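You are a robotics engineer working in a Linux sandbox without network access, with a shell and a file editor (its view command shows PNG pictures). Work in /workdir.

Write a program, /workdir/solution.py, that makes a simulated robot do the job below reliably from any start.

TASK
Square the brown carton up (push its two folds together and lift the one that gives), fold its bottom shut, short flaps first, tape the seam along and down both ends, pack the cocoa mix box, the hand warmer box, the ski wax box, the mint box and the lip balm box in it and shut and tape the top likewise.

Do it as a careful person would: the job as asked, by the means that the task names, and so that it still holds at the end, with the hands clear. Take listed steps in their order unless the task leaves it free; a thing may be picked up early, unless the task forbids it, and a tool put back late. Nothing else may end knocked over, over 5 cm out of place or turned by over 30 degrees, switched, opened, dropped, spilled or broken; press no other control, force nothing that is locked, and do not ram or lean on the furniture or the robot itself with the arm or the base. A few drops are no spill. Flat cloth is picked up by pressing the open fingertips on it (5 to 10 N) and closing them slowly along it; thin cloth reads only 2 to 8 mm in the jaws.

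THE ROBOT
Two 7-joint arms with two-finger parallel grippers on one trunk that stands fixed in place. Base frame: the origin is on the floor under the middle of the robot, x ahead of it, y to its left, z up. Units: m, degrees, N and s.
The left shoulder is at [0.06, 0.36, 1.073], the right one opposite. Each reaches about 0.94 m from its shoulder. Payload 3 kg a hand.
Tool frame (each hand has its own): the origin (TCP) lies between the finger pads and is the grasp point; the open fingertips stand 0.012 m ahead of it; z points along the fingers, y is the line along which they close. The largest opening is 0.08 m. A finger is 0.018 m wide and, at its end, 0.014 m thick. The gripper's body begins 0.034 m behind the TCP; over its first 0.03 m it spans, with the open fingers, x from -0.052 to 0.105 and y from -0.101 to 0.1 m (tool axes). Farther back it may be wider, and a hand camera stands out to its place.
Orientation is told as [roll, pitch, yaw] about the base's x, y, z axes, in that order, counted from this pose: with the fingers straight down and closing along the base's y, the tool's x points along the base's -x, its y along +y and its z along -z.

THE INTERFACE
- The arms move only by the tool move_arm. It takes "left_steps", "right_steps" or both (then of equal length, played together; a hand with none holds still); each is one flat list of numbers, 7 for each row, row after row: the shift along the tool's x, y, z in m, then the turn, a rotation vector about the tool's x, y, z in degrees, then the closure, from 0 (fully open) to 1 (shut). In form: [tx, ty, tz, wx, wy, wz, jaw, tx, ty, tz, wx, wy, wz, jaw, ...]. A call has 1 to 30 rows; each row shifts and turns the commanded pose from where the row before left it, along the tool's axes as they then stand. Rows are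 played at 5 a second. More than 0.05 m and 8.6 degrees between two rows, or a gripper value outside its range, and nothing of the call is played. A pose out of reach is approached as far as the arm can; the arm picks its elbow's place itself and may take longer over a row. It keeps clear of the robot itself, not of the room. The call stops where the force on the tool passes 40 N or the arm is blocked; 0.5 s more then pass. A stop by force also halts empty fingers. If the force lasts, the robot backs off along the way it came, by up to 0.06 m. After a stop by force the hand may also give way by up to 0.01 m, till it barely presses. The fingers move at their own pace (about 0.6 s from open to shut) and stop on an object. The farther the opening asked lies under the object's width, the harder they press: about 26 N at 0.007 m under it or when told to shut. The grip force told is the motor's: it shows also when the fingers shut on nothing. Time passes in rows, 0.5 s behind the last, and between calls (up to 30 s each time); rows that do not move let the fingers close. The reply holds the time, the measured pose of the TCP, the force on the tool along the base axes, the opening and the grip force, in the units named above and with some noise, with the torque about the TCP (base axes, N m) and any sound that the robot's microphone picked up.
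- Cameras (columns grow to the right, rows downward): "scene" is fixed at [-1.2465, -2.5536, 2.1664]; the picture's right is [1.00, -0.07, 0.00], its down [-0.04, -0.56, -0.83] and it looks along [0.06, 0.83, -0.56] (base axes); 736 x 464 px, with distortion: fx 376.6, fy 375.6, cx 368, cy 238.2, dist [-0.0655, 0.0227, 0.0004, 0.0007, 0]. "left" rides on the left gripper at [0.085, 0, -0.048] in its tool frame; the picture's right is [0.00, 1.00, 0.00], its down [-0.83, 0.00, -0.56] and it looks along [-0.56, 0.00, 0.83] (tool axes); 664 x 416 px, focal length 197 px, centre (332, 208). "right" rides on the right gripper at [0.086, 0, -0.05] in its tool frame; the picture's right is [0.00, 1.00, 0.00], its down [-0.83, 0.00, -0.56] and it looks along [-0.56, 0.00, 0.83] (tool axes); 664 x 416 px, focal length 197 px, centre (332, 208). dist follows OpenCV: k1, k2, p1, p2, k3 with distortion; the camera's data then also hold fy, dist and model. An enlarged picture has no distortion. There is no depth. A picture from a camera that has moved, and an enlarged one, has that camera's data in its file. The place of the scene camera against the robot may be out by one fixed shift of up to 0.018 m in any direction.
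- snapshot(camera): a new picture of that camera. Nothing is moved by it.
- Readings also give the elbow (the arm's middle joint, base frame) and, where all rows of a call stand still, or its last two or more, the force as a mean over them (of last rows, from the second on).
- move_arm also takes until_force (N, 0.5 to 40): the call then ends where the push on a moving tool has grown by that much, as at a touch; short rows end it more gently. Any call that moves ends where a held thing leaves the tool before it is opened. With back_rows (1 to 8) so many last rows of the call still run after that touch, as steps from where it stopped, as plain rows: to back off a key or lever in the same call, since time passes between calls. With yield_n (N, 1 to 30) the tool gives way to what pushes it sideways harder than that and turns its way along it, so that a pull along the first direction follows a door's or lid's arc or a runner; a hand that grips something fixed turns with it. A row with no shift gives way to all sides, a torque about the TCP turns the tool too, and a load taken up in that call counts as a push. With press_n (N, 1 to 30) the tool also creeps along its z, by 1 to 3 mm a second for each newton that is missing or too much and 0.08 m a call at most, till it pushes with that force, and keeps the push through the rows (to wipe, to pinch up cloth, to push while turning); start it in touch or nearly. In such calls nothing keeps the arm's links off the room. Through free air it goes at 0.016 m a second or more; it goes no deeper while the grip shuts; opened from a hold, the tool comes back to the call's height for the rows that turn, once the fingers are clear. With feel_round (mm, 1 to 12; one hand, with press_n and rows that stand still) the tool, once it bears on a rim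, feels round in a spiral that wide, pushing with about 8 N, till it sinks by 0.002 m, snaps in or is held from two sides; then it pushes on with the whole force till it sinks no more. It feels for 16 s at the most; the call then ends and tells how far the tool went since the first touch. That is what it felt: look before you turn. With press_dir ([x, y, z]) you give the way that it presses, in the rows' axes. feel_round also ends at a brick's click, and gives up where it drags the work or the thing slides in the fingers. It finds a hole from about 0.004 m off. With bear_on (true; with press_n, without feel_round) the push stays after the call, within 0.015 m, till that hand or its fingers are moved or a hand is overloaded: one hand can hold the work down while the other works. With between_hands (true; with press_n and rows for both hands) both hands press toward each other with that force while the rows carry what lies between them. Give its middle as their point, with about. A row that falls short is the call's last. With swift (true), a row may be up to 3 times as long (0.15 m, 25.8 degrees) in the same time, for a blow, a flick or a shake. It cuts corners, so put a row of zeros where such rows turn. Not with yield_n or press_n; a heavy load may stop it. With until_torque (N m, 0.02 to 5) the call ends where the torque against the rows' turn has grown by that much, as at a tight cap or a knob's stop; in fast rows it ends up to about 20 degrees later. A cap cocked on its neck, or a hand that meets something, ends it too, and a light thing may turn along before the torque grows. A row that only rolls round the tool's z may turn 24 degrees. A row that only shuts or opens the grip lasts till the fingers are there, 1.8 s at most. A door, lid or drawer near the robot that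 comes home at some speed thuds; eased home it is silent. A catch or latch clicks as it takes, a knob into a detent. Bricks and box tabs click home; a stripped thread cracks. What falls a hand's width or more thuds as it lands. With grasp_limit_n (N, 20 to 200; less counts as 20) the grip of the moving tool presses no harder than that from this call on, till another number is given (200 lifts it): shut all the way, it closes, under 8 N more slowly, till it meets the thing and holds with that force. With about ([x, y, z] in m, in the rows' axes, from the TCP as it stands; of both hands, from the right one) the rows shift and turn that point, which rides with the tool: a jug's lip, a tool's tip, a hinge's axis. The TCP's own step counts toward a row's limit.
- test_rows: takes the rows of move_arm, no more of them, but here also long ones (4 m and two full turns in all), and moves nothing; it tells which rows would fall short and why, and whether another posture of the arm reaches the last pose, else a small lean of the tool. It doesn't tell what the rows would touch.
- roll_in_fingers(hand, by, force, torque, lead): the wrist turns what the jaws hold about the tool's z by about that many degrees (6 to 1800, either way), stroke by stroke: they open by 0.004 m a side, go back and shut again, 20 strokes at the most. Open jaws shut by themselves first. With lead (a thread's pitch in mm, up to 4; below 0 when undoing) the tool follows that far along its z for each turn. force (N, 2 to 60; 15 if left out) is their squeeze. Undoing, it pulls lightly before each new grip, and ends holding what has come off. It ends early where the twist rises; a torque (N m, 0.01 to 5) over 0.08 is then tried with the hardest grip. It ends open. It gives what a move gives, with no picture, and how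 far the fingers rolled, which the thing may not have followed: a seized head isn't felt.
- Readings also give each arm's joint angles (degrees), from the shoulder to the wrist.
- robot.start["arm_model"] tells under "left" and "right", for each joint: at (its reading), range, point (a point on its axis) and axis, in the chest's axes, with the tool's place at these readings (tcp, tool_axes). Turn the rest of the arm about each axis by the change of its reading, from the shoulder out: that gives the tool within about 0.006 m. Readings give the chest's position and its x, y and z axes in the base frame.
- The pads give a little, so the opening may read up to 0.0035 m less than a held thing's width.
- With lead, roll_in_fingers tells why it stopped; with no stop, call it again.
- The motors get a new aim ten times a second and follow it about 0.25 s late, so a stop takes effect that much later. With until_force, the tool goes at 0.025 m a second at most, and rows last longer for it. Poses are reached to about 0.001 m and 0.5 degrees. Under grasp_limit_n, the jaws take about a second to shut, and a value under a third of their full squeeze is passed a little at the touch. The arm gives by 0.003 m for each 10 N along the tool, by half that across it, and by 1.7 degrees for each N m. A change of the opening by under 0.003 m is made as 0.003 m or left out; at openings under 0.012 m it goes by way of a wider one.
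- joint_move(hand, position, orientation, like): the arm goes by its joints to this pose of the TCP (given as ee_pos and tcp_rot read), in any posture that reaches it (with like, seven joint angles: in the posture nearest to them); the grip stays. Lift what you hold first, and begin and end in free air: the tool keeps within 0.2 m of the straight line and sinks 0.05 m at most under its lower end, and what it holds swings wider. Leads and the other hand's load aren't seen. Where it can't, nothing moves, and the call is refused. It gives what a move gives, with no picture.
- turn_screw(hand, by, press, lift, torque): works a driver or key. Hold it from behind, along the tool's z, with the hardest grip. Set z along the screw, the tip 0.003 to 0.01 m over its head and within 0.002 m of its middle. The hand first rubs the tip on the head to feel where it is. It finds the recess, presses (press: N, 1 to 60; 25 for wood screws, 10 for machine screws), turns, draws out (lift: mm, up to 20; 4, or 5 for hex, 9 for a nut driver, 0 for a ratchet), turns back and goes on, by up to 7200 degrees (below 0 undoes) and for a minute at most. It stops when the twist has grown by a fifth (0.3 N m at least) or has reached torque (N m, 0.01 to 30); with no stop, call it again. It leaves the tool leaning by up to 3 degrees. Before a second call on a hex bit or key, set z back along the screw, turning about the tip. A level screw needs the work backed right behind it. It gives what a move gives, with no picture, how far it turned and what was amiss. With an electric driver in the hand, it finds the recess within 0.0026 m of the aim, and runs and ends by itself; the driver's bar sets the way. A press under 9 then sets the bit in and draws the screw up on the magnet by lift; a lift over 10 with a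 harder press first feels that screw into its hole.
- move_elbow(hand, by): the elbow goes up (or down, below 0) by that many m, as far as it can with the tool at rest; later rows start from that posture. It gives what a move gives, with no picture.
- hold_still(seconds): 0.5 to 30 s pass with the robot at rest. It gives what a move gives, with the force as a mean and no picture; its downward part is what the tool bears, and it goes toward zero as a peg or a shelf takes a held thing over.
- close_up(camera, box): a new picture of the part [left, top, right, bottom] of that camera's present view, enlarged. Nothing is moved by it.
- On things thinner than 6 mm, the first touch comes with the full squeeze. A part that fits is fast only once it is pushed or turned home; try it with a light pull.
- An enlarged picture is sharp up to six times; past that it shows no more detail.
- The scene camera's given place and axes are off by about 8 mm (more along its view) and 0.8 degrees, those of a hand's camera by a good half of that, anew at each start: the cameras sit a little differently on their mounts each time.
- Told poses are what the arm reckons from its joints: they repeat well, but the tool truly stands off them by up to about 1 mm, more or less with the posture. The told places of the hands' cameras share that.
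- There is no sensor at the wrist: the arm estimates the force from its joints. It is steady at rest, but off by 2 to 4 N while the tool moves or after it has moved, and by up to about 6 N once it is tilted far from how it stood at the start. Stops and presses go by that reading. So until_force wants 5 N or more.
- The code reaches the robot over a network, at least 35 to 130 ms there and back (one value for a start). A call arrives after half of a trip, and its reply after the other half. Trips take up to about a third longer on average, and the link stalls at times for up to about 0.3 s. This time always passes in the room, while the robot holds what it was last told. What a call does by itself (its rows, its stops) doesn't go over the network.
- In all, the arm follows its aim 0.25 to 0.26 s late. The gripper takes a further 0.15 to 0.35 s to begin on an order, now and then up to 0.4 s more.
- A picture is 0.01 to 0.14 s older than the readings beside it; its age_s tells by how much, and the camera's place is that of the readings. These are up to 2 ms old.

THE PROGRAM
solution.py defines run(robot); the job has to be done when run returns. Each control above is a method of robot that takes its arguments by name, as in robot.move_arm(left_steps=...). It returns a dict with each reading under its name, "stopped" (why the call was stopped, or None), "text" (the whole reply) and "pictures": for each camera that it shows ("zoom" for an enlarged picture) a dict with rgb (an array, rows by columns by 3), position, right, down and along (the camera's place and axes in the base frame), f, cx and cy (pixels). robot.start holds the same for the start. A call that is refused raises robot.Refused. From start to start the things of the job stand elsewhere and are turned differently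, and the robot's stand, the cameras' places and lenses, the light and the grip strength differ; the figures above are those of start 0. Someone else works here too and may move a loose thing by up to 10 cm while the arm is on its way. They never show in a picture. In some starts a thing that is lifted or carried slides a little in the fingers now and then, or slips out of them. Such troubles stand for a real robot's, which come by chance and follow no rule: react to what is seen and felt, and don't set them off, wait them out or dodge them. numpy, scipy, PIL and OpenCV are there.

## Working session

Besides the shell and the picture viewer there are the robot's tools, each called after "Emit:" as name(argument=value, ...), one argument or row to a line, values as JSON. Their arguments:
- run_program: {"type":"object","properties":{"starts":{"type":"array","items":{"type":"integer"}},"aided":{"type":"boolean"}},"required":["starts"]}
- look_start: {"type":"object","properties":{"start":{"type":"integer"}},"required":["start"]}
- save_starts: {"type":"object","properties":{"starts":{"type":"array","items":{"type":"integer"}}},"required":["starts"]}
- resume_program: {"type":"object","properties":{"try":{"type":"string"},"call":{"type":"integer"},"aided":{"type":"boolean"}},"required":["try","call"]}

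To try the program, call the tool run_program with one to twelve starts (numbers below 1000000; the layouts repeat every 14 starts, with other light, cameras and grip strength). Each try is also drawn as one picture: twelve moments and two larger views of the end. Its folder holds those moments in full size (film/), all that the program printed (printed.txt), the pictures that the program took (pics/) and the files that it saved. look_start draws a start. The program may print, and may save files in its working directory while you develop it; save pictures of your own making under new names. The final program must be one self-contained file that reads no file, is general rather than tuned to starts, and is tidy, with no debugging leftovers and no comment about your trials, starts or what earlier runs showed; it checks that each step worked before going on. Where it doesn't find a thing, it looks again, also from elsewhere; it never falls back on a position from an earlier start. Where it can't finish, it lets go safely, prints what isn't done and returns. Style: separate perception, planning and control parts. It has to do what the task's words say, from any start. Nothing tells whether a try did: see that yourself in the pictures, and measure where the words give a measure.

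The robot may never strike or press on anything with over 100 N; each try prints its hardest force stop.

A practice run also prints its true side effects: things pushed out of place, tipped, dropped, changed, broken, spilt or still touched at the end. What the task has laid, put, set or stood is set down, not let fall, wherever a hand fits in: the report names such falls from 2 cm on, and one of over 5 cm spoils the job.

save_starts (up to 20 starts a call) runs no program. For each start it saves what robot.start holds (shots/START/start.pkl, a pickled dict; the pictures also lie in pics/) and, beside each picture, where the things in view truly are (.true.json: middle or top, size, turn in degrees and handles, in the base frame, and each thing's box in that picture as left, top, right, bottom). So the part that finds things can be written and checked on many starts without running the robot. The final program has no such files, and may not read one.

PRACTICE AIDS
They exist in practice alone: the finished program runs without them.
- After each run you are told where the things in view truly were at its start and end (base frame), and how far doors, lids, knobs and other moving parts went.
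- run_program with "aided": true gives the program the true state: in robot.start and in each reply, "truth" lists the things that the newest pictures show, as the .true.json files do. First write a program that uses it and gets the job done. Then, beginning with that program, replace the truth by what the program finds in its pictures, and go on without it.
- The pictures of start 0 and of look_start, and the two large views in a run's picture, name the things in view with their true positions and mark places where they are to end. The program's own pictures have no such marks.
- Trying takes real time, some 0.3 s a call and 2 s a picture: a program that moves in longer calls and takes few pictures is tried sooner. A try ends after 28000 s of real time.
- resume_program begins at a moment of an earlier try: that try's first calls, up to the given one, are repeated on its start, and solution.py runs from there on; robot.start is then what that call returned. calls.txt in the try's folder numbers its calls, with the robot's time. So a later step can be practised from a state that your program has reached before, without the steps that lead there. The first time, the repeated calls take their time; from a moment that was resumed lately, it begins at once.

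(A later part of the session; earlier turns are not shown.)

```bash
cd /workdir && cat src/4_planning.py
```

```text
# ======================================================================================
# Planning: paths are lists of hand poses, by hand
# ======================================================================================

SHOULDER = np.array([0.06, 0.36, 1.073])
USUAL_TABLE = 0.75  # a table's height, until it has been measured
WORK_PLACE = (0.66, -0.06)  # where both arms can work on the carton
WORK_YAW = -15.0
WORK_AREA = ((0.555, 0.92), (-0.5, 0.42))  # x and y within which boxes may be laid
SPREAD = -68.0  # about where the long flaps stay once they have been spread

SEAM_END = INNER_LENGTH / 2 + CARD
TAPE_DOWN = 0.052  # how far the tape runs down the end walls
FAR_SLOPE, NEAR_SLOPE = 106.0, 3.0  # of the gun on these walls
GUN_GRIP = Pose((-0.171, HANDLE.pose.p[1], -0.006), tool(pitch=14))  # in the gun's frame
GUN_READY = (0.1, 0.09, 90.0, -0.25)  # the key at which the gun comes and goes

# Two stacks of boxes, askew so that the fingers find room: middle and yaw in the carton.
FAR_STACK, NEAR_STACK = (0.043, -0.008, 27.0), (-0.046, 0.013, 207.0)
STACKS = dict(zip(GOODS, (FAR_STACK, FAR_STACK, NEAR_STACK, NEAR_STACK, NEAR_STACK)))
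FLOOR, RIM = 2 * CARD - 0.001, LONG_HINGE + SHORT_HINGE - 0.002  # inside, over the table
PICK_PLAY, RELEASE_PLAY = 0.022, 0.008  # of the jaws round a box
GRASP_DEPTH = 0.004  # of the TCP under a box's top


def placed(frame, paths):
    return {hand: [frame @ pose for pose in path] for hand, path in paths.items()}


def part(paths, start, stop=None):
    return {hand: path[start:stop] for hand, path in paths.items()}


def work_pose(table):
    return level(*WORK_PLACE, table, WORK_YAW)


# ---- Reach and ways through free air ----

def wrist_twist(hand, orientation):
    """The twist of an orientation, within the turn that this hand's last joint has."""
    return nearest(swing_and_twist(orientation)[1], -45 * SIDE[hand])


def shoulder_and_wrist(hand, pose):
    shoulder, fingers = SHOULDER * (1, SIDE[hand], 1), pose.R[:, 2]
    aside = unit(np.cross(fingers, np.cross(shoulder - pose.p, fingers)))
    return shoulder, pose.p - 0.207 * fingers + 0.088 * aside


def in_reach(hand, pose):
    shoulder, wrist = shoulder_and_wrist(hand, pose)
    heading = unit((pose @ (-0.207 * Z) - shoulder) * (1, 1, 0))
    last_joint = SIDE[hand] * (wrist_twist(hand, pose.R) - bearing(heading))
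    outward = pose.R[:, 2] @ heading  # the wrist cannot bend far up close to the robot
    return outward < np.linalg.norm(wrist - shoulder) < 0.712 and -203 < last_joint < 112


def forearm_points(hand, pose):
    """About where the underside of the forearm is."""
    shoulder, wrist = shoulder_and_wrist(hand, pose)
    along = unit(shoulder + 0.15 * Z - wrist)
    return np.array([wrist + back * along + aside * unit(np.cross(along, Z)) - 0.055 * Z
                     for back in np.arange(-0.03, 0.25, 0.02)
                     for aside in np.arange(-0.12, 0.125, 0.01)])


def transit(scene, starts, twists, goals, load=None):
    """Up, across and down again, as low as is safe. A load is given in the tool frame."""
    ends = {hand: (swing_and_twist(starts[hand].R)[0], swing_and_twist(goal.R)[0],
                   twists[hand], wrist_twist(hand, goal.R)) for hand, goal in goals.items()}
    count = 1 + int(max(max(starts[hand].apart(goals[hand])[0] / 0.035,
                            np.hypot(np.linalg.norm(s1 - s0), t1 - t0) / 7)
                        for hand, (s0, s1, t0, t1) in ends.items()))
    blocks = scene.blocks(without=[load.name] if load else [])
    carried = [block.surface(0.02) for block in load.blocks()] if load else []
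    paths = {}
    for hand, (s0, s1, t0, t1) in ends.items():
        start, goal = starts[hand], goals[hand]
        gap = start.gap if goal.gap is None else goal.gap
        way = [Pose(start.p + k * (goal.p - start.p),
                    turn(s0 + k * (s1 - s0)) @ tool(t0 + k * (t1 - t0)), gap)
               for k in np.linspace(0, 1, count + 1)]
        clouds = [np.vstack([hand_points(pose), *(pose @ c for c in carried)]) for pose in way]
        for floor in scene.table + np.arange(0.075, 0.3, 0.025):
            lifts = [max(floor - cloud[:, 2].min(), 0) * Z for cloud in clouds]
            if clearance(np.vstack([c + up for c, up in zip(clouds, lifts)]), blocks) > 0.025:
                break
        way = [pose + up for pose, up in zip(way, lifts)]
        paths[hand] = [way[0].with_gap(None), *way[1:], goal]
    return paths


def parked(hand, table):
    return Pose((0.56, WORK_PLACE[1] + 0.34 * SIDE[hand], table + 0.34), tool(), FULL_GAP)


def carton_viewpoints(carton):
    """Both hands above the carton, one to each side of it."""
    frame = level(*carton.pose.p, WORK_YAW / 2)
    return {hand: frame @ Pose((-0.07, 0.17 * side, 0.35), tool(0, -4, -12 * side), FULL_GAP)
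            for hand, side in SIDE.items()}


def lookouts(scene):
    """One after another, poses of both hands from which to look over the table."""
    if scene.carton:
        yield carton_viewpoints(scene.carton)
    for x, y, yaw in ((0.58, 0.36, 0), (0.72, 0.3, 50), (0.76, 0.2, 100)):
        yield {hand: Pose((x, WORK_PLACE[1] + side * y, scene.table + 0.33),
                          tool(-side * yaw), FULL_GAP) for hand, side in SIDE.items()}


# ---- Squaring the carton up and turning it over ----

def at_folds(carton, opening, lift, left_tilt, right_tilt, play, shift=0.0):
    """Both hands' fingers at the two folds of the carton, with some play. It is opened by an
    angle, and its lower long wall is lifted about the crease that stays on the table."""
    crease = np.array([0, INNER_WIDTH / 2 * sin(carton.skew) - 0.109 + shift, 0.003])
    left = crease + 0.222 * (Y * cos(lift) + Z * sin(lift))
    right = crease + 0.151 * (Z * sin(opening - lift) - Y * cos(opening - lift))
    across = unit(left - right)
    left = Pose(left + play * across, turn(-left_tilt * X)) @ Pose((0, 0.012, 0.012), tool(-90))
    right = (Pose(right + (0.003 - play) * across, turn(right_tilt * X))
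             @ Pose((0, -0.004, 0.0095), tool(-90)))
    return {"left": carton.pose @ left.with_gap(0.04), "right": carton.pose @ right.with_gap(0.04)}


def squaring(carton):
    """The stages: down beside the folds and push them together; lift the one that gives and
    fold past square; ease back to square; leave. Also gives the result."""
    def follow(keys):
        keys = np.array(keys)
        steps = [at_folds(carton, *(a + (b - a) * k / 4))
                 for a, b in zip(keys, keys[1:]) for k in range(1, 5)]
        return {hand: [step[hand] for step in steps] for hand in SIDE}

    now, across = 90 - carton.skew, carton.pose.R @ Y
    beside, pushed = (at_folds(carton, now, 0, 0, 20, play) for play in (0.011, -0.003))
    keys = [(15, 0, 0, 20, -0.005), (30, 0, 0, 20, -0.005), (50, 0, 0, 15, -0.004),
            (70, 14, 15, 20, 0), (90, 25, 28, 22, 0), (120, 40, 35, 25, 0), (133, 48, 42, 32, 0)]
    together = {hand: [beside[hand] + 0.08 * Z, beside[hand], pushed[hand]] for hand in SIDE}
    over = follow([(now, 0, 0, 20, -0.003), *(key for key in keys if key[0] > now + 8)])
    back = follow([(133, 48, 42, 32, 0, 0), (133, 48, 42, 32, 0, 0.06), (120, 52, 32, 36, 0, 0.06),
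                   (105, 58, 14, 42, 0, 0.06), (92, 66, 0, 48, 0, 0.06), (84, 74, 0, 54, 0, 0.06)])
    left, right = back["left"][-1], back["right"][-1]
    back["left"] += [left] * 8
    back["right"] += [right + -0.002 * k * across for k in range(1, 9)]
    leave = {"left": [left + 0.04 * across, left + 0.08 * across],
             "right": [right + (0.02 * Z - 0.04 * across), right + (0.12 * Z - 0.07 * across)]}
    squared = Carton(carton.pose + across * (INNER_WIDTH / 2 * sin(carton.skew) - 0.092), "lying", -15)
    return (together, over, back, leave), squared


def wall_grip(frame, spot, roll, slant, reach):
    """Both hands' fingertips on the long walls, each at reach from the carton's middle."""
    up = turn(roll * Y) @ Z
    poses = {}
    for hand, side in SIDE.items():
        fingers = -side * Y * cos(slant) - up * sin(slant)
        back = up * cos(slant) - side * Y * sin(slant)
        axes = np.column_stack([back, np.cross(fingers, back), fingers])
        out = reach + TIP * cos(slant) + FINGER_HALF * sin(slant)
        poses[hand] = frame @ Pose(np.add(spot, side * out * Y), axes, 0.06)
    return poses


def carrying(carton, result, tip, lift, spot, roll, slants):
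    """Grip the carton by its long walls, lift it, tip it away from the robot by an angle and
    set it down as the result. Gives the stages with their step lengths, and that result."""
    touch = INNER_WIDTH / 2 + CARD
    squeeze = touch - 0.0095
    start, end = carton.middle, result.middle
    raised, over = start + lift * Z, end + (start.p[2] + lift - end.p[2]) * Z
    leaning = 0.1 * abs(sin(carton.skew))  # walls that lean are set straight by the grip
    end = end @ Pose(0.001 * Z, turn(tip * Y))

    def grips(frames, reach, shares):
        poses = [wall_grip(frame, spot, roll, np.interp(share, (0, 1), slants), reach)
                 for frame, share in zip(frames, shares)]
        return {hand: [pose[hand] for pose in poses] for hand in SIDE}

    shares = np.linspace(0, 1, 11)
    swing = [raised.toward(over, k) @ Pose(R=turn(tip * k * Y)) for k in shares]
    stages = [(grips([start + 0.03 * Z], touch + leaning + 0.045, [0]), 0.02),
              (grips([start], touch + leaning + 0.012, [0]), 0.012),
              (grips([start], touch, [0]), 0.004),
              (grips([start], squeeze, [0]), 0.002),
              (grips(swing, squeeze, shares), 0.015),
              (grips([end], squeeze, [1]), 0.008),
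              (grips([end], touch + 0.02, [1]), 0.004),
              (grips([end + 0.05 * Z], touch + 0.07, [1]), 0.02)]
    return stages, result


def turning_over(carton):
    """A quarter turn away from the robot, ending at the work place."""
    flaps, place = 90.0 * (carton.flaps > 45), work_pose(carton.pose.p[2])
    lift = place.p[2] + 0.19 - carton.middle.p[2]
    if carton.stance == "standing":
        lying = Carton(place @ Pose(0.015 * X), "lying", 0, flaps)
        return carrying(carton, lying, 90, lift, (-0.035, 0, 0.012), -45, (8, 8))
    spot, slants = ((-0.033, 0, 0.04), (8, 15)) if flaps.max() > 45 else ((0, 0, 0.055), (5, 8))
    standing = Carton(place, "standing", 0, np.roll(flaps, 4))
    return carrying(carton, standing, 90, lift, spot, -85, slants)


def centring(carton):
    """A standing carton that has strayed is brought back to the work place."""
    centred = replace(carton, pose=work_pose(carton.pose.p[2]))
    return carrying(carton, centred, 0, 0.008, (0, 0, 0.03), 5, (15, 15))


# ---- Folding the flaps of the upper end ----

def long_hinge(side):
    return np.array([0, side * (INNER_WIDTH + CARD) / 2, LONG_HINGE]), -side * Y


def short_hinge(side):
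    return np.array([side * (INNER_LENGTH + CARD) / 2, 0, SHORT_HINGE]), -side * X


def on_flap(hinge, angle, radius, orientation, gap, face=1, finger=0):
    """The pose in which the fingers (or just one, by its side) bear on a flap at a radius
    from its hinge: on its outer face, or with face -1 on its inner one."""
    point, inward = hinge
    along = Z * cos(angle) + inward * sin(angle)
    normal = face * (Z * sin(angle) - inward * cos(angle))
    points = finger_points(gap)
    if finger:
        points = points[points[:, 1] * finger > 0]
    tip = points[points[:, 2] > TIP - 1e-4].mean(axis=0)
    points = (points - tip) @ orientation.T
    sunk = (points[radius + points @ along < FLAP] @ normal).min()
    return Pose(point + radius * along + (CARD / 2 - sunk) * normal - orientation @ tip,
                orientation, gap)


def spreading(carton):
    """Each hand straddles a long flap and bends it outward, to make room for the hands."""
    keys = [(0, 30, 0.055), (-15, 30, 0.055), (-30, 30, 0.055), (-45, 25, 0.052), (-60, 20, 0.05),
            (-75, 10, 0.045), (-90, 0, 0.04), (-105, 0, 0.04), (-120, 0, 0.04), (-130, 0, 0.04)]
    paths = {}
    for (hand, side), now in zip(SIDE.items(), carton.flaps[LONG_FLAPS]):
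        def at(angle, lean, radius):
            return on_flap(long_hinge(side), angle, radius, tool(roll=-side * lean), FULL_GAP,
                           face=-1, finger=-side)
        way = [at(*key) for key in keys]
        entry = way[0] + -side * (0.008 + FLAP * sin(max(now, 0))) * Y
        paths[hand] = [entry + (0, 0.02 * side, 0.08), entry + 0.05 * Z, entry, *way,
                       way[-1] + 0.12 * Z]
    return placed(carton.middle, paths)


def folding_short(carton):
    """The left hand, leaning back under the right arm, folds the near short flap, and the
    right hand the far one."""
    keys = [(0, 0.055), (15, 0.055), (30, 0.055), (45, 0.052), (60, 0.048), (75, 0.04),
            (90, 0.036), (108, 0.036)]
    paths = {}
    for hand, end, pitch, now in (("left", -1, 41, carton.flaps[NEAR]),
                                  ("right", 1, 0, carton.flaps[FAR])):
        way = [on_flap(short_hinge(end), angle, radius, tool(pitch=pitch), 0.02)
               for angle, radius in keys]
        entry = way[0] + end * (0.012 - FLAP * sin(min(now, 0))) * X
        paths[hand] = [entry + 0.07 * Z, entry, *way, way[-1] + 0.1 * Z]
    return placed(carton.middle, paths)


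def holding_short(carton):
    """The right hand's open fingers hold both short flaps down: over, down, and away."""
    down = Pose((0, -0.02, SHORT_HINGE + CARD / 2 + TIP - 0.004),
                turn(8 * X) @ tool(90), FULL_GAP)
    way = [down + 0.075 * Z, down, down + (0, -0.01, 0.085), down + (0, -0.15, 0.1)]
    return placed(carton.middle, {"right": way})


def folding_long(carton, hand):
    """Shut fingers come under a spread long flap, fold it and press it down; then away."""
    side = SIDE[hand]
    keys = np.array([(-90, 48, 0.064), (-60, 55, 0.06), (-15, 55, 0.06), (45, 55, 0.049),
                     (75, 60, 0.044), (100, 60, 0.042)])
    first = np.clip(carton.flaps[LEFT if side > 0 else RIGHT] - 8, -88, -15)
    way = [on_flap(long_hinge(side), angle, np.interp(angle, keys[:, 0], keys[:, 2]),
                   tool(roll=-side * np.interp(angle, keys[:, 0], keys[:, 1])), 0.0)
           for angle in np.linspace(first, 100, 14)]
    entry = way[0] + 0.035 * side * Y
    path = [entry + (0, 0.02 * side, 0.07), entry, *way, way[-1] + (0, 0.04 * side, 0.06)]
    return placed(carton.middle, {hand: path})


def holding_seam(carton):
    """The left hand's two fingers shut both long flaps at the seam's near end."""
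    top = np.array([-0.075, 0, LONG_HINGE + CARD / 2 + TIP * cos(40) + FINGER_HALF * sin(40)])
    keys = ((0.1, 0.08), (0.045, 0.08), (0.03, 0.07), (0.015, 0.06), (0.005, 0.055),
            (-0.008, 0.055))
    way = [Pose(top + height * Z, tool(pitch=40), gap) for height, gap in keys]
    return placed(carton.middle, {"left": way})


def holding_beside_seam(carton):
    """From there the left hand goes over to holding the carton beside the seam, with its
< truncated lines 304-357 >
...ADY])


# ---- Packing: all in the frame of the carton ----

def slots(packed, name):
    """The places where a box would lie firm and under the rim, the usual one first. Each is
    the pose of the middle of its underside, with x pointing to the nearer end wall."""
    size = np.array(GOODS[name][1])
    usual_x, usual_y, usual_yaw = STACKS[name]
    others = np.vstack([skin(box, 0.005) for box in packed.values()] or [[0, 0, -1]])
    steps = product(np.arange(-0.12, 0.121, 0.006), np.arange(-0.048, 0.05, 0.006),
                    (0, -27, -54, 27, 63))
    for dx, dy, dyaw in sorted(steps, key=lambda step: np.hypot(*step[:2]) + abs(step[2]) / 2000):
        x = usual_x + dx
        floor = level(x, usual_y + dy, FLOOR, nearest(usual_yaw + dyaw, 180 * (x < 0), 180))
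        if (np.abs(floor @ (CUBE * size))[:, :2] > (INNER_LENGTH / 2, INNER_WIDTH / 2)).any():
            continue
        points = floor.inverse() @ others
        under = points[(np.abs(points[:, :2]) < size[:2] / 2 + 0.001).all(axis=1)]
        height = under[:, 2].max(initial=0)
        support = under[under[:, 2] > height - 0.005, :2]
        firm = height == 0 or min(*support.max(axis=0), *-support.min(axis=0)) > 0.008
        if firm and FLOOR + height + size[2] < RIM:
            yield floor + height * Z


def setting_down(packed, slot, held):
    """The best pose in which to let go of a box that is held at a pose in the tool frame,
    and how far it would then still be above its slot.

    The hand is wider than the carton and stops at its rim. A box that has to go deeper is
    therefore tilted, so that one end touches down, and settles about that edge.
    """
    length, width, height = held.size
    panels = Carton(Pose(), "standing").bent([4, 5, 6, 7], 90).blocks()
    walls = panels[:4] + [panels[4 + number] for number in SHORT_FLAPS]
    others = [box.blocks()[0] for box in packed.values()]
    beside = [block for block in others if block.corners()[:, 2].max() > slot.p[2] + 0.006]
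    points = skin(held)
    options = [(np.inf, None, np.inf)]
    for pitch in (10, 5, 15, 0, 20):
        box = Pose(R=tool(pitch=pitch)) @ held.pose
        end = -1 if box.R[2, 0] > 0 else 1
        edge = box @ (end * length / 2, 0, -height / 2)
        pose = slot @ Pose(end * length / 2 * X - edge, tool(pitch=pitch), width + RELEASE_PLAY)
        if clearance(pose @ points, walls + beside) < 0.001:
            continue
        cloud = hand_points(pose)
        for short in np.arange(-0.002, 0.02, 0.002):
            way = np.vstack([cloud + (short + up) * Z for up in (0, 0.025, 0.05)])
            if clearance(way, walls + others) > 0.004:
                tilt = np.degrees(np.arcsin(abs(box.R[2, 0])))
                options.append((short + tilt * 4e-5, pose + short * Z, short))
                break
    return min(options, key=lambda option: option[0])[1:]


def slot_and_grips(packed, name):
    """A slot for a box, and the hand's poses on it from which it can be set down there."""
    length, width, height = GOODS[name][1]
    choices = [(0, -lean) for lean in (0, -10, 10, -20)]
    choices += [(length / 2 - 0.016, -lean) for lean in (0, 10, 18, 25, 31, 37)]
    for slot in islice(slots(packed, name), 200):
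        ranked = []
        for offset, pitch in choices:
            grip = Pose((offset, 0, height / 2 - GRASP_DEPTH), tool(pitch=pitch), width + PICK_PLAY)
            short = setting_down(packed, slot, Box(name, grip.inverse()))[1]
            if short < 0.012:
                ranked.append((short + 5e-5 * abs(pitch) + 0.02 * offset, grip))
        if ranked:
            return slot, [grip for _, grip in sorted(ranked, key=lambda entry: entry[0])]
    raise Trouble(f"there is no place for the {name} in the carton")


@lru_cache(maxsize=None)
def usual_grips():
    """By name, the grips that the boxes need if all of them go where they usually do."""
    packed, grips = {}, {}
    for name, (_, size) in GOODS.items():
        slot, grips[name] = slot_and_grips(packed, name)
        packed[name] = Box(name, slot + size[2] / 2 * Z)
    return grips


def is_inside(box):
    low, high = np.sort(box.blocks()[0].corners(), axis=0)[[0, -1]]
    return (np.maximum(-low, high) < (SEAM_END + 0.004, INNER_WIDTH / 2 + 0.008, RIM + 0.004)).all()


# ---- Grasping a box ----

def is_free(scene, thing, hand, pose, blocks, margin):
    """Whether a hand can come straight down to a pose at a thing, and stays over the work."""
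    if (not all(in_reach(hand, pose + up * Z) for up in (0, 0.12))
            or any(np.less(pose.apart(other), (0.13, 20)).all() for other in scene.missed)):
        return False
    cloud = np.vstack([hand_points(pose), forearm_points(hand, pose)])
    farthest = max(WORK_AREA[0][1], skin(thing, 1)[:, 0].max() + 0.015)
    return (cloud[:, 2].min() > scene.table + 0.002
            and (cloud[:, 0] - 0.4 * (cloud[:, 2] - scene.table)).max() < farthest
            and all(clearance(cloud + up * Z, blocks) > margin for up in (0, 0.03, 0.06, 0.1)))


def hand_for(point):
    return "left" if point[1] > WORK_PLACE[1] else "right"


def grasp_to_pack(scene, box, grips, margin=0.004):
    """The best free one of these grips: the hand's pose, and the box in its tool frame."""
    if not box.lies_flat():
        return None
    blocks = scene.blocks(without=[box.name])
    for grip, half_turn in product(grips, (0, 180)):
        pose = box.upright() @ level(yaw=half_turn) @ grip
        if is_free(scene, box, hand_for(box.pose.p), pose, blocks, margin):
            return pose, Box(box.name, grip.inverse())
    return None


# ---- Moving a box to where it is out of the way and can be grasped ----

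def any_grasps(scene, box):
    """The free grasps of a box that lies on any face, the plainest first: the hand's pose,
    and the box in its tool frame once the jaws have turned it into line."""
    blocks, options = scene.blocks(without=[box.name]), []
    for frame in QUARTER_TURNS:
        length, width, height = np.abs(box.size @ frame)
        if (box.pose.R @ frame)[2, 2] < 0.7 or width > FULL_GAP - PICK_PLAY:
            continue
        for end, pitch, askew in product((0, 1, -1), range(-45, 46, 15), (0, 13, -13, 25, -25)):
            spot = (end * max(length / 2 - 0.016, 0), 0, height / 2 - GRASP_DEPTH)
            gap = min((width + 2 * FINGER_HALF * abs(sin(askew))) / cos(askew) + PICK_PLAY, FULL_GAP)
            grasp, grip = (Pose(R=frame) @ Pose(spot, tool(yaw, pitch), gap) for yaw in (askew, 0))
            options.append((20 * abs(end) + abs(pitch) + 3 * abs(askew), box.pose @ grasp, grip))
    for _, grasp, grip in sorted(options, key=lambda option: option[0]):
        if (is_free(scene, box, hand_for(box.pose.p), grasp, blocks, 0.005)
                and clearance(grasp @ palm_points(), box.blocks()) > 0.005):
            yield grasp, Box(box.name, grip.inverse())


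def laying_down(scene, hand, held, old, is_good):
    """The hand's pose that lays its box at a good place near its old one, on the same face.
    For a box that does not lie flat, a place is good where it can be pushed over."""
    stance = max(QUARTER_TURNS, key=lambda frame: frame[2] @ old.R[2])
    gap = np.abs(held.pose.R[1]) @ held.size + PICK_PLAY
    blocks = scene.blocks(without=[held.name])
    faces = Block(Pose(), held.size).surface(0.012)
    (near, far), (right, left) = WORK_AREA
    places = [level(x, y, scene.table + np.abs(stance[2]) @ held.size / 2, yaw) @ Pose(R=stance)
              for x in np.arange(near + 0.035, far - 0.08, 0.025)
              for y in np.arange(right, left, 0.025) if hand_for((x, y)) == hand
              for yaw in range(0, 360, 30)]
    grip = held.pose.inverse().with_gap(min(gap, FULL_GAP))
    rise = max(scene.table + 0.003 - hand_points(places[0] @ grip)[:, 2].min(), 0)
    for place in sorted(places, key=lambda pose: np.linalg.norm(pose.p - old.p)):
        box, points, release = Box(held.name, place), place @ faces, place @ grip + rise * Z
        if (points[:, 0].min() > near and in_reach(hand, release)
                and clearance(points, blocks) > 0.02
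                and is_free(scene, box, hand, release, blocks, 0.008)
                and (is_good(box) if box.lies_flat() else toppling(scene, box))):
            return release
    return None


def grasp_to_move(scene, box, is_good):
    """A grasp from which a box can be laid down at a good place, or None."""
    hand = hand_for(box.pose.p)
    return next(((grasp, held) for grasp, held in islice(any_grasps(scene, box), 6)
                 if laying_down(scene, hand, held, grasp @ held.pose, is_good)), None)


def toppling(scene, box):
    """For a box on its side or end: the fingertips' way that pushes it over, or None."""
    if abs(box.pose.R[2, 2]) > sin(8):
        return None
    hand, blocks = hand_for(box.pose.p), scene.blocks(without=[box.name])
    thickness, height = box.size[2], np.abs(box.pose.R[2]) @ box.size
    for pitch, side, half_turn in product((0, 20, -20), (1, -1), (0, 180)):
        heading = bearing(side * box.pose.R[:, 2])
        edge = level(*box.pose.p[:2], scene.table, heading) @ Pose(thickness / 2 * X)
        fallen = Box(box.name, edge @ Pose(R=turn(90 * Y)) @ edge.inverse() @ box.pose)
        fingers = Pose(R=tool(half_turn, pitch), gap=0.02)
        lead = max((fingers @ (x, 0, TIP) for x in (FINGER_HALF, -FINGER_HALF)), key=X.dot)
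        touches = [turn(angle * Y) @ (-thickness, 0, height - 0.009) for angle in range(0, 51, 10)]
        way = [edge @ (fingers + (touch - lead)) for touch in [touches[0] - 0.02 * X, *touches]]
        points = skin(fallen)
        if (clearance(points, blocks) > 0.012 and points[:, 0].min() > WORK_AREA[0][0]
                and points[:, 0].max() < WORK_AREA[0][1]
                and all(is_free(scene, box, hand, pose, blocks, 0.006) for pose in way[::3])):
            return way
    return None


def fingers_on(scene, thing, shift, blocks):
    """A hand's pose with its fingertips on a thing, from which it can go on by a shift."""
    bulk = thing.bulk()
    length, width, height = bulk.size
    for pitch, yaw in product((0, 30, 40), (90, 270, 60, 120, 240, 300, 0, 180, 30, 150, 210, 330)):
        span = min(length / max(abs(sin(yaw)), 1e-3), width / max(abs(cos(yaw)), 1e-3))
        grip = Pose((height / 2 + TIP * cos(pitch) + FINGER_HALF * sin(pitch)) * Z,
                    tool(yaw, pitch), max(span - 0.048, 0.012))
        grip += np.multiply(grip.p - grip @ (FINGER_HALF * (pitch > 0), 0, TIP), (1, 1, 0))
        pose = bulk.pose @ grip
        if all(is_free(scene, thing, hand_for(bulk.pose.p), pose + share * shift, blocks, 0.008)
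               for share in (0, 0.5, 1)):
            return pose
    return None


def dragging(scene, thing, can_grasp):
    """For a thing that cannot be grasped: the hand's pose on its top, and the shortest shift
    that takes it well out to where it can be; or None. The gun may shove boxes aside."""
    blocks = scene.blocks(without=[thing.name])
    obstacles = blocks if isinstance(thing, Box) else scene.carton.blocks()
    points, near_end = skin(thing), thing.bulk().corners()[:, 0].min()
    room = min(clearance(points, obstacles) - 0.001, 0.006)
    for distance, heading in product((0.03, 0.045, 0.06, 0.09, 0.12, 0.15, 0.2, 0.25), range(0, 360, 10)):
        shift = distance * turn(heading * Z) @ X
        way = np.vstack([points + share * shift for share in np.linspace(0, 1, 8)])
        if (thing.lies_flat() and near_end + shift[0] > WORK_AREA[0][0]
                and clearance(way, obstacles) > room
                and all(can_grasp(replace(thing, pose=thing.pose + share * shift))
                        for share in (0.8, 1))):
            pose = fingers_on(scene, thing, shift, blocks)
            if pose:
                return pose, shift
    return None


def packing_scene(scene, name):
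    """The table as it will be when a box's turn to be packed has come."""
    carton = Carton(work_pose(scene.table), "standing").bent([4, 5, 6, 7], 90)
    later = list(GOODS)[list(GOODS).index(name):]
    return replace(scene, carton=carton.bent(LONG_FLAPS, SPREAD), packed={},
                   loose={other: box for other, box in scene.loose.items() if other in later})


def needed_room(scene):
    """Points just over the table that the hands and the carton will pass through."""
    clouds = [Block(work_pose(scene.table), (0.3, 0.2, 0.02)).surface(0.015)]
    if scene.carton.stance == "flat":
        for paths in squaring(scene.carton)[0]:
            clouds += [hand_points(pose) for path in paths.values() for pose in path]
    points = np.vstack(clouds)
    return points[points[:, 2] < scene.table + 0.06]


# ---- Getting a tape gun back that has slipped out of the fingers ----

def can_take(scene, gun):
    """Whether the gun lies so that it can be taken for taping."""
    grasp, blocks = gun.pose @ GUN_GRIP.with_gap(0.048), scene.blocks(without=[gun.name])
    return gun.pose.R[2, 2] > cos(5) and is_free(scene, gun, "right", grasp, blocks, 0.002)


def hoisting(scene, gun):
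    """The right hand's pose at the end of the handle, and the one above it at which the gun
    hangs from the fingers; or None."""
    end, across = gun.pose @ HANDLE_END, gun.pose.R[:, 1]
    if abs(across[2]) > sin(25):
        return None
    blocks, down = scene.blocks(without=[gun.name]), unit(across * across[2] - Z)
    end[2] = max(end[2], scene.table + 0.019)
    for pitch, side, share in product((0, 20, -20, 40, -40), (1, -1), (0.7, 0.3, 0)):
        fingers = turn(pitch * across) @ down
        pinch = Pose(end, np.column_stack([side * np.cross(across, fingers), side * across, fingers]), 0.055)
        hanging = pinch + (share * (gun.bulk().pose.p - end) + 0.32 * Z)
        if (in_reach("right", hanging) and is_free(scene, gun, "right", pinch, blocks, 0.004)
                and clearance(pinch @ palm_points(), gun.blocks()) > 0.004):
            return pinch, hanging.with_gap(None)
    return None


def unhoisting(scene, home, side):
    """The way on which the hanging gun is laid on its proper side, near its home. It swings in
    the fingers, whose y lies along its own (side 1) or against it (side -1)."""
    blocks = scene.blocks(without=[Gun.name])
    places = [level(0.8, home.p[1] + aside, home.p[2], yaw)
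              for aside in (0, 0.03, -0.03, 0.06, 0.1, 0.15) for yaw in (0, -10, 10)]
    place = max(places, key=lambda pose: min(clearance(skin(Gun(pose)), blocks), 0.03))
    way = []
    for lean in range(0, 91, 9):  # about the roller's edge, which is drawn along a little
        end = turn((90 - lean) * Y) @ (HANDLE_END + (-ROLLER_RADIUS, 0, GUN_AXIS_HEIGHT))
        edge = (ROLLER_RADIUS + 0.04 * (1 - lean / 90), 0, -GUN_AXIS_HEIGHT)
        way.append(place @ Pose(edge + end, turn((lean / 3 - 30) * Y) @ tool(90 - 90 * side)))
    return [way[0] + 0.02 * Z, *way[1:-1], way[-1] + 0.002 * Z]
```

```bash
cd /workdir && cat src/5_control.py src/2_shapes.py
```

```text
# ======================================================================================
# Control
# ======================================================================================

class Arms:
    """Plays paths of hand poses on the robot and keeps its latest readings."""

    MAX_ROWS = 30
    PLAIN_POSTURE = [0, 0, 0, 120, 0, 60, 0]

    def __init__(self, robot):
        self.robot = robot
        self.reading = dict(robot.start)
        self.aim = {hand: self.pose(hand) for hand in SIDE}  # the commanded poses
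        self.heard = []  # all sounds so far
        self.missed = []  # the poses that an arm has failed to reach

    def pose(self, hand):
        return hand_pose(self.reading, hand)

    def twist(self, hand):
        """The hand's twist, counted through whole turns as its last joint has made them."""
        last_joint = self.reading[hand + "_joint angles"][6]
        return nearest(swing_and_twist(self.pose(hand).R)[1], SIDE[hand] * last_joint)

    def force(self, hand):
        return np.array(self.reading[hand + "_force"])

    def resync(self, hand):
        self.aim[hand] = self.pose(hand).with_gap(self.aim[hand].gap)

    def note(self, reply):
        self.reading.update(reply)
        for line in reply["text"].splitlines():
            self.heard += line.partition("heard:")[2].replace(",", " ").split()
        return reply

    def wait(self, seconds):
        self.note(self.robot.hold_still(seconds=seconds))

    def is_wound_up(self, hand):
        """Whether the upper arm has drifted far round, which costs it reach and room."""
        return np.abs(self.reading[hand + "_joint angles"])[[0, 2]].max() > 40

    def unwind(self, hand):
        """Goes back to the plain posture, with the hand about where it is."""
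        with suppress(self.robot.Refused):
            self.note(self.robot.joint_move(
                hand=hand, position=self.reading[hand + "_ee_pos"],
                orientation=self.reading[hand + "_tcp_rot"], like=self.PLAIN_POSTURE))
            self.resync(hand)

    def move(self, paths, step=0.008, swing=5.0, **options):
        """Follows paths in rows of at most this step and swing. Tells if a touch ended it,
        where until_force asks for one; any other stop is a Trouble."""
        rows, aims = self._rows(paths, step, swing)
        for first in range(0, len(aims), self.MAX_ROWS):
            last = min(first + self.MAX_ROWS, len(aims))
            steps = {hand + "_steps": np.ravel(rows[hand][first:last]).tolist() for hand in paths}
            reply = self.note(self.robot.move_arm(**steps, **options))
            self.aim.update(aims[last - 1])
            short = [hand for hand in paths if f"{hand} hand out of reach" in reply["text"]]
            missed = [hand for hand in short if self.pose(hand).apart(self.aim[hand])[0] > 0.012]
            self.missed += [self.aim[hand] for hand in missed]
            for hand in SIDE if reply["stopped"] else paths if "press_n" in options else short:
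                self.resync(hand)  # a stop eases both hands off
            if reply["stopped"]:
                if "as much as was asked" in reply["stopped"]:
                    return True
                raise Trouble(reply["stopped"])
            if missed:
                raise Trouble(f"the {missed[0]} arm cannot reach a pose")
        return False

    def grip(self, hand, gap, **options):
        try:
            self.move({hand: [self.aim[hand].with_gap(gap)]}, **options)
        except Trouble:  # a jolt halts the jaws, and eases the hand off
            self.move({hand: [self.aim[hand].with_gap(gap) + 0.001 * Z]})

    def press(self, hand, direction, force, most, step=0.002, sound=None):
        """Feels forward, from at least two steps off, until the hand pushes with a force, a
        sound is heard or it has gone as far as it may. Gives how far it went."""
        start, pushes, heard = self.aim[hand], [], len(self.heard)
        for gone in np.arange(step, most + step / 2, step):
            self.move({hand: [start + gone * direction] * 4})  # still rows give a mean force
            pushes.append(-self.force(hand) @ direction)
            if sound in self.heard[heard:] or pushes[-1] - np.mean(pushes[:2]) > force:
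                break
        return gone

    def _rows(self, paths, step, swing):
        """The rows for move_arm by hand, and the commanded poses after each row."""
        rows, aims = {hand: [] for hand in paths}, []
        now = {hand: self.aim[hand] for hand in paths}
        for leg in zip(*paths.values()):
            starts, goals = now, dict(zip(paths, leg))
            count = max(np.divide(starts[hand].apart(goal), (step, swing)).max()
                        for hand, goal in goals.items())
            count = max(int(np.ceil(count - 1e-6)), 1)
            for share in np.arange(1, count + 1) / count:
                after = {hand: starts[hand].toward(goal, share) for hand, goal in goals.items()}
                for hand, pose in after.items():
                    change = now[hand].inverse() @ pose
                    rows[hand].append([*change.p, *turn_vector(change.R), 1 - pose.gap / FULL_GAP])
                aims.append(after)
                now = after
        return rows, aims


# ======================================================================================
# Shapes: the hand and the things of the job
# ======================================================================================

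FULL_GAP = 0.08
TIP = 0.012  # the fingertips stand this far ahead of the TCP
FINGER_HALF = 0.009
PALM = [  # the hand's body, rear block, camera, its bracket and the wrist; with a point spacing
    (Block.spanning((-0.02, 0.02), (-0.102, 0.102), (-0.1, -0.034)), 0.011),
    (Block.spanning((-0.055, -0.02), (-0.016, 0.016), (-0.083, -0.047)), 0.012),
    (Block(Pose((0.0935, 0, -0.0688), turn(-25 * Y)), (0.028, 0.044, 0.025)), 0.012),
    (Block.spanning((0.02, 0.08), (-0.016, 0.016), (-0.09, -0.064)), 0.016),
    (Block.spanning((-0.05, 0.05), (-0.055, 0.055), (-0.26, -0.11)), 0.04)]

CARD = 0.004
INNER_LENGTH, INNER_WIDTH = 0.2195, 0.1505
LONG_HINGE, SHORT_HINGE = 0.0505, 0.047  # from the carton's middle, along its tube
FLAP = 0.076
FLAT_SKEW = 88.0
LEFT, RIGHT, FAR, NEAR = range(4)  # the flaps of the upper end of a standing carton
LONG_FLAPS, SHORT_FLAPS = [LEFT, RIGHT], [FAR, NEAR]

GOODS = {  # in packing order
    "cocoa mix box": ("blue", (0.105, 0.052, 0.036)),
    "hand warmer box": ("orange", (0.100, 0.052, 0.036)),
    "ski wax box": ("yellow", (0.095, 0.045, 0.028)),
    "mint box": ("green", (0.080, 0.046, 0.024)),
    "lip balm box": ("red", (0.075, 0.040, 0.022)),
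}

GUN_AXIS_HEIGHT = 0.029  # of the gun's middle plane when it lies on the table
ROLLER_RADIUS = 0.012
ROLL = [Block(level(-0.106, 0.0595, 0, yaw), (0.106, 0.0211, 0.048))  # bars that make up a disc
        for yaw in np.arange(0, 180, 22.5)]
ROLLER = [Block(level(yaw=yaw), (0.0235, 0.0097, 0.048)) for yaw in range(0, 180, 45)]
HANDLE = Block.spanning((-0.295, -0.163), (0.0215, 0.0435), (-0.015, 0.015))
HANDLE_END = np.array([-0.275, 0.0325, 0])  # where the gun can swing clear of the palm
GUN_HEAD = Block.spanning((-0.165, 0.012), (-0.012, 0.113), (-0.029, 0.029))


def finger_points(gap):
    """Points along the edges of both fingers, in the tool frame."""
    points = []
    for back in np.linspace(0, 0.046, 13):
        thickness = np.interp(back, [0.015, 0.032], [0.0145, 0.0265])
        half = FINGER_HALF + back / 30
        points += [(x * half, y * (gap / 2 + outer), TIP - back)
                   for x, y, outer in product((-1, 1), (-1, 1), (0, thickness))]
    return np.array(points)


@lru_cache(maxsize=None)
def palm_points():
    return np.vstack([block.surface(spacing) for block, spacing in PALM])


def hand_blocks(pose):
    fingers = [Block.spanning((-half, half), side * (pose.gap / 2 + np.array(across)), along)
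               for side in (1, -1) for half, across, along in (
                   (0.01, (-0.001, 0.017), (-0.008, TIP + 0.001)), (0.012, (0, 0.03), (-0.04, -0.008)))]
    return [block.placed(pose) for block in fingers + [block for block, _ in PALM]]


def hand_pose(reading, hand):
    angles = Rotation.from_euler("xyz", reading[hand + "_tcp_rot"], degrees=True)
    return Pose(reading[hand + "_ee_pos"], angles.as_matrix() @ DOWN,
                min(reading[hand + "_grip_width"], FULL_GAP))


def hand_points(pose):
    return pose @ np.vstack([finger_points(pose.gap), palm_points()])


@dataclass(frozen=True)
class Box:
    """One of the goods. Its pose is that of its middle, with x along its length."""
    name: str
    pose: Pose

    @property
    def size(self):
        return np.array(GOODS[self.name][1])

    def lies_flat(self):
        return abs(self.pose.R[2, 2]) > cos(8)

    def upright(self):
        """Its pose if it lay quite flat, with z up."""
        return level(*self.pose.p, self.pose.yaw)

    def blocks(self):
        return [Block(self.pose, self.size)]

    def bulk(self):
        """The level block on which fingers can bear."""
        return Block(self.upright(), self.size)

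    def parts(self):
        return [(GOODS[self.name][0], self.blocks()[0])]


@dataclass(frozen=True)
class Gun:
    """The tape gun. Its pose is that of its roller, with x pointing away from the handle."""
    pose: Pose
    name = "tape gun"

    def lies_flat(self):
        return abs(self.pose.R[2, 2]) > cos(20)

    def blocks(self):
        return [HANDLE.placed(self.pose), GUN_HEAD.placed(self.pose)]

    def bulk(self):
        return Block(Pose(self.pose @ ROLL[0].pose.p), (0.075, 0.075, 0.054))

    def parts(self):
        return [("red", HANDLE.placed(self.pose)),
                *(("tape", bar.placed(self.pose)) for bar in ROLL + ROLLER)]


@dataclass(frozen=True)
class Carton:
    """The carton. Its pose lies on the table under its middle, x pointing off the robot.

    It is "flat", "lying" on a short wall with its tube along x, or "standing" with its long
    walls along x. Flaps are 0 in line with their wall and 90 when shut; the first four are
    those of the upper (or farther) end.
    """
    pose: Pose
    stance: str
    skew: float = 0.0
    flaps: np.ndarray = field(default_factory=lambda: np.zeros(8))
    name = "carton"

    @cached_property
    def _panels(self):
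        """The long walls, the short walls and the flaps, about the middle."""
        leaning = turn(self.skew * X) @ Z
        long, short, tube = {"flat": (Y, leaning, X), "lying": (leaning, Y, X),
                             "standing": (X, turn(self.skew * Z) @ Y, Z)}[self.stance]
        pairs = ((long, INNER_LENGTH, short, INNER_WIDTH, LONG_HINGE),
                 (short, INNER_WIDTH, long, INNER_LENGTH, SHORT_HINGE))
        walls, flaps = [], [None] * 8
        for index, (pair, side) in enumerate(product(pairs, (1, -1))):
            run, length, other, spacing, hinge = pair
            out = side * unit(other - run * (other @ run))
            middle = side * other * spacing / 2 + out * CARD / 2
            walls.append(Block(Pose(middle, np.column_stack([run, out, tube])),
                               (length, CARD, 2 * hinge)))
            for number, end in ((index, tube), (index + 4, -tube)):
                along = end * cos(self.flaps[number]) - out * sin(self.flaps[number])
                axes = np.column_stack([run, np.cross(along, run), along])
                flaps[number] = Block(Pose(middle + end * hinge + along * FLAP / 2, axes),
                                      (length - CARD, CARD, FLAP))
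        return walls + flaps

    @cached_property
    def middle(self):
        return self.pose + Z * -min(panel.corners()[:, 2].min() for panel in self._panels)

    def blocks(self):
        return [panel.placed(self.middle) for panel in self._panels]

    def parts(self):
        return [("brown", block) for block in self.blocks()]

    def is_open(self):
        """Whether it stands on a shut end, ready to be packed."""
        return self.stance == "standing" and self.flaps[4:].min() > 45

    def bent(self, numbers, angles):
        flaps = self.flaps.copy()
        flaps[numbers] = angles
        return replace(self, flaps=flaps)


@dataclass
class Scene:
    """What is known of the table and of the things on it."""
    table: float
    carton: Carton = None
    gun: Gun = None
    loose: dict = field(default_factory=dict)  # the boxes on the table, by name
    packed: dict = field(default_factory=dict)  # those in the carton, in its frame
    instead: list = field(default_factory=list)  # other shapes that the carton may be in
    missed: list = field(default_factory=list)  # hand poses that have proved out of reach

    def blocks(self, without=()):
        things = [self.carton, self.gun, *self.loose.values(),
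                  *(Box(name, self.carton.pose @ box.pose) for name, box in self.packed.items())]
        return [block for thing in things if thing and thing.name not in without
                for block in thing.blocks()]
```

```bash
cd /workdir && sed -n 300,360p src/4_planning.py; cat dev/overlay_exp.py; cat dev/overlay_log.py; cat dev/sum.sh; cat dev/resume.py
```

```text
def holding_beside_seam(carton):
    """From there the left hand goes over to holding the carton beside the seam, with its
    fingers far apart so that it cannot turn; then away."""
    start = carton.middle.inverse() @ holding_seam(carton)["left"][-1]
    down = Pose((0, 0.052, start.p[2]), tool(-90, 40), FULL_GAP)
    way = [start + (-0.01, 0, 0.05), start + (0, 0.12, 0.06), down + (-0.04, 0.07, 0.05),
           down + 0.025 * Z, down, down + (0, 0.03, 0.08)]
    return placed(carton.middle, {"left": way})


# ---- Taping ----

def taking_gun(gun):
    """Down over the handle, forward until a finger butts against the roll, and on down until
    the hand rests on the handle. Both contacts keep the gun from turning in the jaws."""
    keys = ((-0.009, 0.08, 0.048), (-0.009, 0.005, 0.048), (-0.009, 0.005, 0.028),
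            (0.004, 0.005, 0.028), (0.004, -0.008, 0.028))
    return {"right": [gun.pose @ (GUN_GRIP + (x, 0, z)).with_gap(gap) for x, z, gap in keys]}


def gun_at(carton, along, height, slope, aside=0.0):
    """The gun's pose for a key: its roller's place along the seam and over it, its slope.

    The roller lays tape while the gun stands at 10 to 125 degrees to a face; at about 135
    the blade cuts.
    """
    return carton.middle @ Pose((along, aside, LONG_HINGE + CARD / 2 + height),
                                turn(slope * Y) @ turn(90 * X))


def to_far_wall():
    return [(SEAM_END + 0.03, 0.04, 95), (SEAM_END + 0.026, -TAPE_DOWN, FAR_SLOPE),
            (SEAM_END + ROLLER_RADIUS + 0.008, -TAPE_DOWN, FAR_SLOPE)]


def over_far_edge():
    """From the top of the far wall round its edge, to just over the seam."""
    arc = [(SEAM_END - 0.002 + 0.014 * cos(angle), 0.014 * sin(angle) - 0.002, FAR_SLOPE - angle / 5)
           for angle in (10, 40, 70)]
    return [*arc, (SEAM_END - 0.008, ROLLER_RADIUS + 0.006, 85)]


def along_seam(height):
    """At the height at which the roller presses: the far half, and the near half with the
    way round the edge to just before the near wall."""
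    arc = [(0.002 - SEAM_END - 0.014 * sin(angle), (height + 0.002) * cos(angle) - 0.002,
            48 - angle / 4) for angle in (0, 25, 50, 75)]
    return ([(SEAM_END - 0.04, height, 75), (SEAM_END - 0.09, height, 75)],
            [(0.06 - SEAM_END, height, 65), (0.01 - SEAM_END, height, 52), *arc,
             (-SEAM_END - ROLLER_RADIUS - 0.006, -0.008, NEAR_SLOPE)])


def cutting(along):
    """From the tape's end on the near wall: the cut, and away."""
    return ([(along, -TAPE_DOWN, 53), (-SEAM_END - 0.045, -TAPE_DOWN, 53)],
            [(-SEAM_END - 0.045, 0.07, 53), (0, 0.07, 75), GUN_READY])


# ---- Packing: all in the frame of the carton ----


def exp_carry(s):
    arms=s.arms; s.park('left')
    C=Carton(work_pose(s.scene.table),'standing').bent(list(range(8)),90)
    def probe(*a):
        t=TT('red tape gun'); H=arms.pose('right').inverse()
        if t: log('PROBE',*a,fmt(H@t['centre']),fmt(H@t['handles'][0]),f"w{arms.pose('right').gap*1000:.1f}")
    for trial in range(6):
        s.take_gun()
        base=arms.aim['right']
        try:
            for leg in range(4):
                goal=base if leg%2 else gun_at(C,*GUN_READY)@s.held[1].pose.inverse()
                if trial==1 and leg<2:
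                    arms.resync('right'); P=transit(s.scene,arms.aim,{'right':arms.twist('right')},{'right':goal},s.held[1])
                    for k in range(0,len(P['right']),2): arms.move(part(P,k,k+2),0.036,8); probe(trial,leg,k)
                else: s.travel({'right':goal}); probe(trial,leg)
            s.return_gun()
        except Trouble as t:
            log('PROBE lost',trial,leg,str(t)[:20],TT('red tape gun')); s.held=None; arms.resync('right')
            arms.move({'right':[arms.aim['right'].with_gap(0.08)+0.05*Z]}); s.see_gun(s.eyes.look('right'))
    raise SystemExit
_st=Job.steps
Job.steps=lambda s: _st(s)[:1]+[('exp',lambda: exp_carry(s))]
TRIES=1


# ---------------- development overlay: logging ----------------
import builtins, json, pickle, os, time, traceback
from scipy.optimize import least_squares
def log(*a):
    with open('log.txt','a') as f: builtins.print(*a,file=f)
DEV=dict(q=1,truth=[],n=0,job=None,call=0,shots=[],t=0)
def fmt(v,k=1000): return str(np.round(np.asarray(v,float)*k).astype(int).tolist()).replace(', ',',')
def brief():
    s={t['name'].replace('brown carton ','').replace(' flap','').replace(' bottom','B').replace(' top','T').replace('ack','').replace('ront','').replace('eft','').replace('ight',''):round(t['now']) for t in DEV['truth'] if 'now' in t and abs(t['now'])>2 and abs(t['now']-90)>1.5 and t['name'] not in('brown carton right wall','brown carton back wall')}
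    t=TT('brown carton')
    return ' '.join(f'{k}{v}' for k,v in sorted(s.items()))+(f" {fmt(t['centre'])}{t['yaw']:.0f}/{t['tilt']}" if t else '')
def TT(name): return next((t for t in DEV['truth'] if t['name']==name),None)
class Spy:
    def __init__(s,robot): s._r=robot; s.start=robot.start; s.Refused=robot.Refused; DEV['truth']=robot.start.get('truth') or []
    def __getattr__(s,name):
        f=getattr(s._r,name)
        def call(**kw):
            r=f(**kw); DEV['call']+=1; DEV['t']=r.get('time',DEV['t'])
            if name=='snapshot':
                DEV['shots'].append(dict(call=DEV['call'],hand=kw['camera'],truth=r.get('truth'),pic={k:v for k,v in r['pictures'][kw['camera']].items() if k!='rgb'},reading={k:v for k,v in DEV['job'].arms.reading.items() if k not in('truth','pictures','arm_model','text')}))
                r['pictures'][kw['camera']]['call']=DEV['call']
                cv2.imwrite(f"s{DEV['call']:03d}.png",np.asarray(r['pictures'][kw['camera']]['rgb'])[:,:,::-1])
                if 'truth' in r:
                    fresh={t['name']:t for t in (DEV['truth'] if DEV.get('lastsnap')==DEV['call']-1 else [])}; fresh.update({t['name']:t for t in r['truth']}); DEV['truth']=list(fresh.values()); DEV['lastsnap']=DEV['call']
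            else:
                if 'truth' in r: DEV['truth']=r['truth']
                hs=[h for h in SIDE if h+'_steps' in kw]
                who=[x.name for x in traceback.extract_stack()[-5:-1] if x.name not in('move','note','<lambda>','call','wrapped','run')]
                extra=[l for l in r['text'].split('\n') if l.strip() and not l.startswith(('left_','right_','chest','time')) and 'joints allow' not in l]
                log(f"  {DEV['call']} t{r.get('time')} {'>'.join(who[-2:])}",' '.join(f"{h[0]}{fmt(r[h+'_ee_pos'])}F{fmt(r[h+'_force'],1)}w{r[h+'_grip_width']*1000:.0f}"+(' q'+fmt(r[h+'_joint angles'],1) if DEV.get('q') or name=='joint_move' else '') for h in hs+[kw.get('hand')]*('hand' in kw)),brief(),*[e[:150] for e in extra])
            return r
        return call
def plain(x):
    if isinstance(x,Pose): return ('Pose',x.p,x.R,x.gap)
    if isinstance(x,Box): return ('Box',x.name,plain(x.pose))
    if isinstance(x,Gun): return ('Gun',plain(x.pose))
    if isinstance(x,Carton): return ('Carton',plain(x.pose),x.stance,x.skew,x.flaps)
    if isinstance(x,Scene): return ('Scene',x.table,plain(x.carton),plain(x.gun),plain(x.loose),plain(x.packed),plain(x.instead))
    if isinstance(x,dict): return ('View',x['call']) if 'rgb' in x else {k:plain(v) for k,v in x.items()}
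    if isinstance(x,(list,tuple)): return [plain(v) for v in x]
    return x
DEV['cases']=[]
def show(x):
    if isinstance(x,Carton): return f"{x.stance}{fmt(x.pose.p)} yaw{x.pose.yaw:.1f} skew{x.skew:.1f} {fmt(x.flaps,1)}"
    if isinstance(x,(Box,Gun)): return f"{x.name}{fmt(x.pose.p)} yaw{x.pose.yaw:.1f} tilt{np.degrees(np.arccos(min(1,abs(x.pose.R[2,2])))):.0f}"
    if isinstance(x,Scene): return f"table {x.table:.4f} "+'; '.join(show(t) for t in (x.carton,x.gun,*x.loose.values()) if t)
    return str(x)
_Job_init=Job.__init__
def _init(s,robot): _Job_init(s,robot); DEV['job']=s
Job.__init__=_init
_steps=Job.steps
def _logged_steps(s):
    def wrap(what,f):
        def wrapped():
            log(f"== {what} (call {DEV['call']}, t {DEV['t']})")
            DEV.setdefault('states',{})[DEV['call']]=(what,plain(s.scene),plain(s.gun_home),plain(getattr(s.eyes,'mounts',None)))
            try: f()
            except Trouble as t: log('TROUBLE',what,t); raise
        return wrapped
    return [(w,wrap(w,f)) for w,f in _steps(s)]
Job.steps=_logged_steps
_recover=Job.recover
def _logged_recover(s):
    log(f"== recover (call {DEV['call']})")
    try: _recover(s)
    except Trouble as t: log('TROUBLE recover',t); raise
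Job.recover=_logged_recover
_run=run
def run(robot):
    t0=time.time()
    try: _run(Spy(robot))
    except SystemExit: pass
    except Exception as e: log(traceback.format_exc()); print('CRASH',repr(e))
    finally:
        pickle.dump({k:DEV.get(k) for k in ('shots','cases','states')},open('dev.pkl','wb')); log(f"END call {DEV['call']} t {DEV['t']} real {time.time()-t0:.0f} cpu {time.process_time():.0f}")
#!/bin/bash
# digest of runs: sum.sh 061
for d in /workdir/runs/$1_*/; do echo "## $d"; grep "TROUBLE\|OFF\|NOTFOUND\|MOVED\|out of reach\|^END\|stopped in\|thud\|Error" $d/log.txt | grep -v "as much as was asked" | grep -v "see box \[11, 12\]" | grep -v "see carton.*lying.*MOVED 0.0[01]. [0-3] *$" | sed 's/approached as far as the arm can//; s/(1 is at the shoulder)//' | cut -c1-${2:-210}; done
# resume.py RUN_NUMBER CALL : appends an overlay that restores the job's state as it was at that call
import sys,glob,pickle,base64
a=sys.argv[1].split("_"); d=glob.glob(f"/workdir/runs/{int(a[0]):03d}_"+("start"+a[1] if len(a)>1 else "*")+"/")[0]; D=pickle.load(open(d+"dev.pkl","rb"))
if len(sys.argv)<3: print({k:v[0] for k,v in D['states'].items()}); sys.exit()
c=int(sys.argv[2]); blob=base64.b64encode(pickle.dumps(D['states'][c])).decode()
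open('/workdir/solution.py','a').write(f'''

import base64
def unplain(x):
    if isinstance(x,tuple) and x and isinstance(x[0],str):
        k=x[0]
        if k=='Pose': return Pose(*x[1:])
        if k in('Box','Gun','Carton','Scene'): return globals()[k](*[unplain(v) for v in x[1:]])
    if isinstance(x,dict): return {{k:unplain(v) for k,v in x.items()}}
    if isinstance(x,list): return [unplain(v) for v in x]
    return x
_all_steps=Job.steps
def _resumed(s):
    what,scene,home,mounts=pickle.loads(base64.b64decode("{blob}"))
    s.scene,s.gun_home=unplain(scene),unplain(home); DEV['call']={c}
    if mounts is not None: s.eyes.mounts=unplain(mounts)
    steps=_all_steps(s); return steps[[w for w,_ in steps].index(what):]
Job.steps=_resumed
''')
print(d,c,D['states'][c][0])
```

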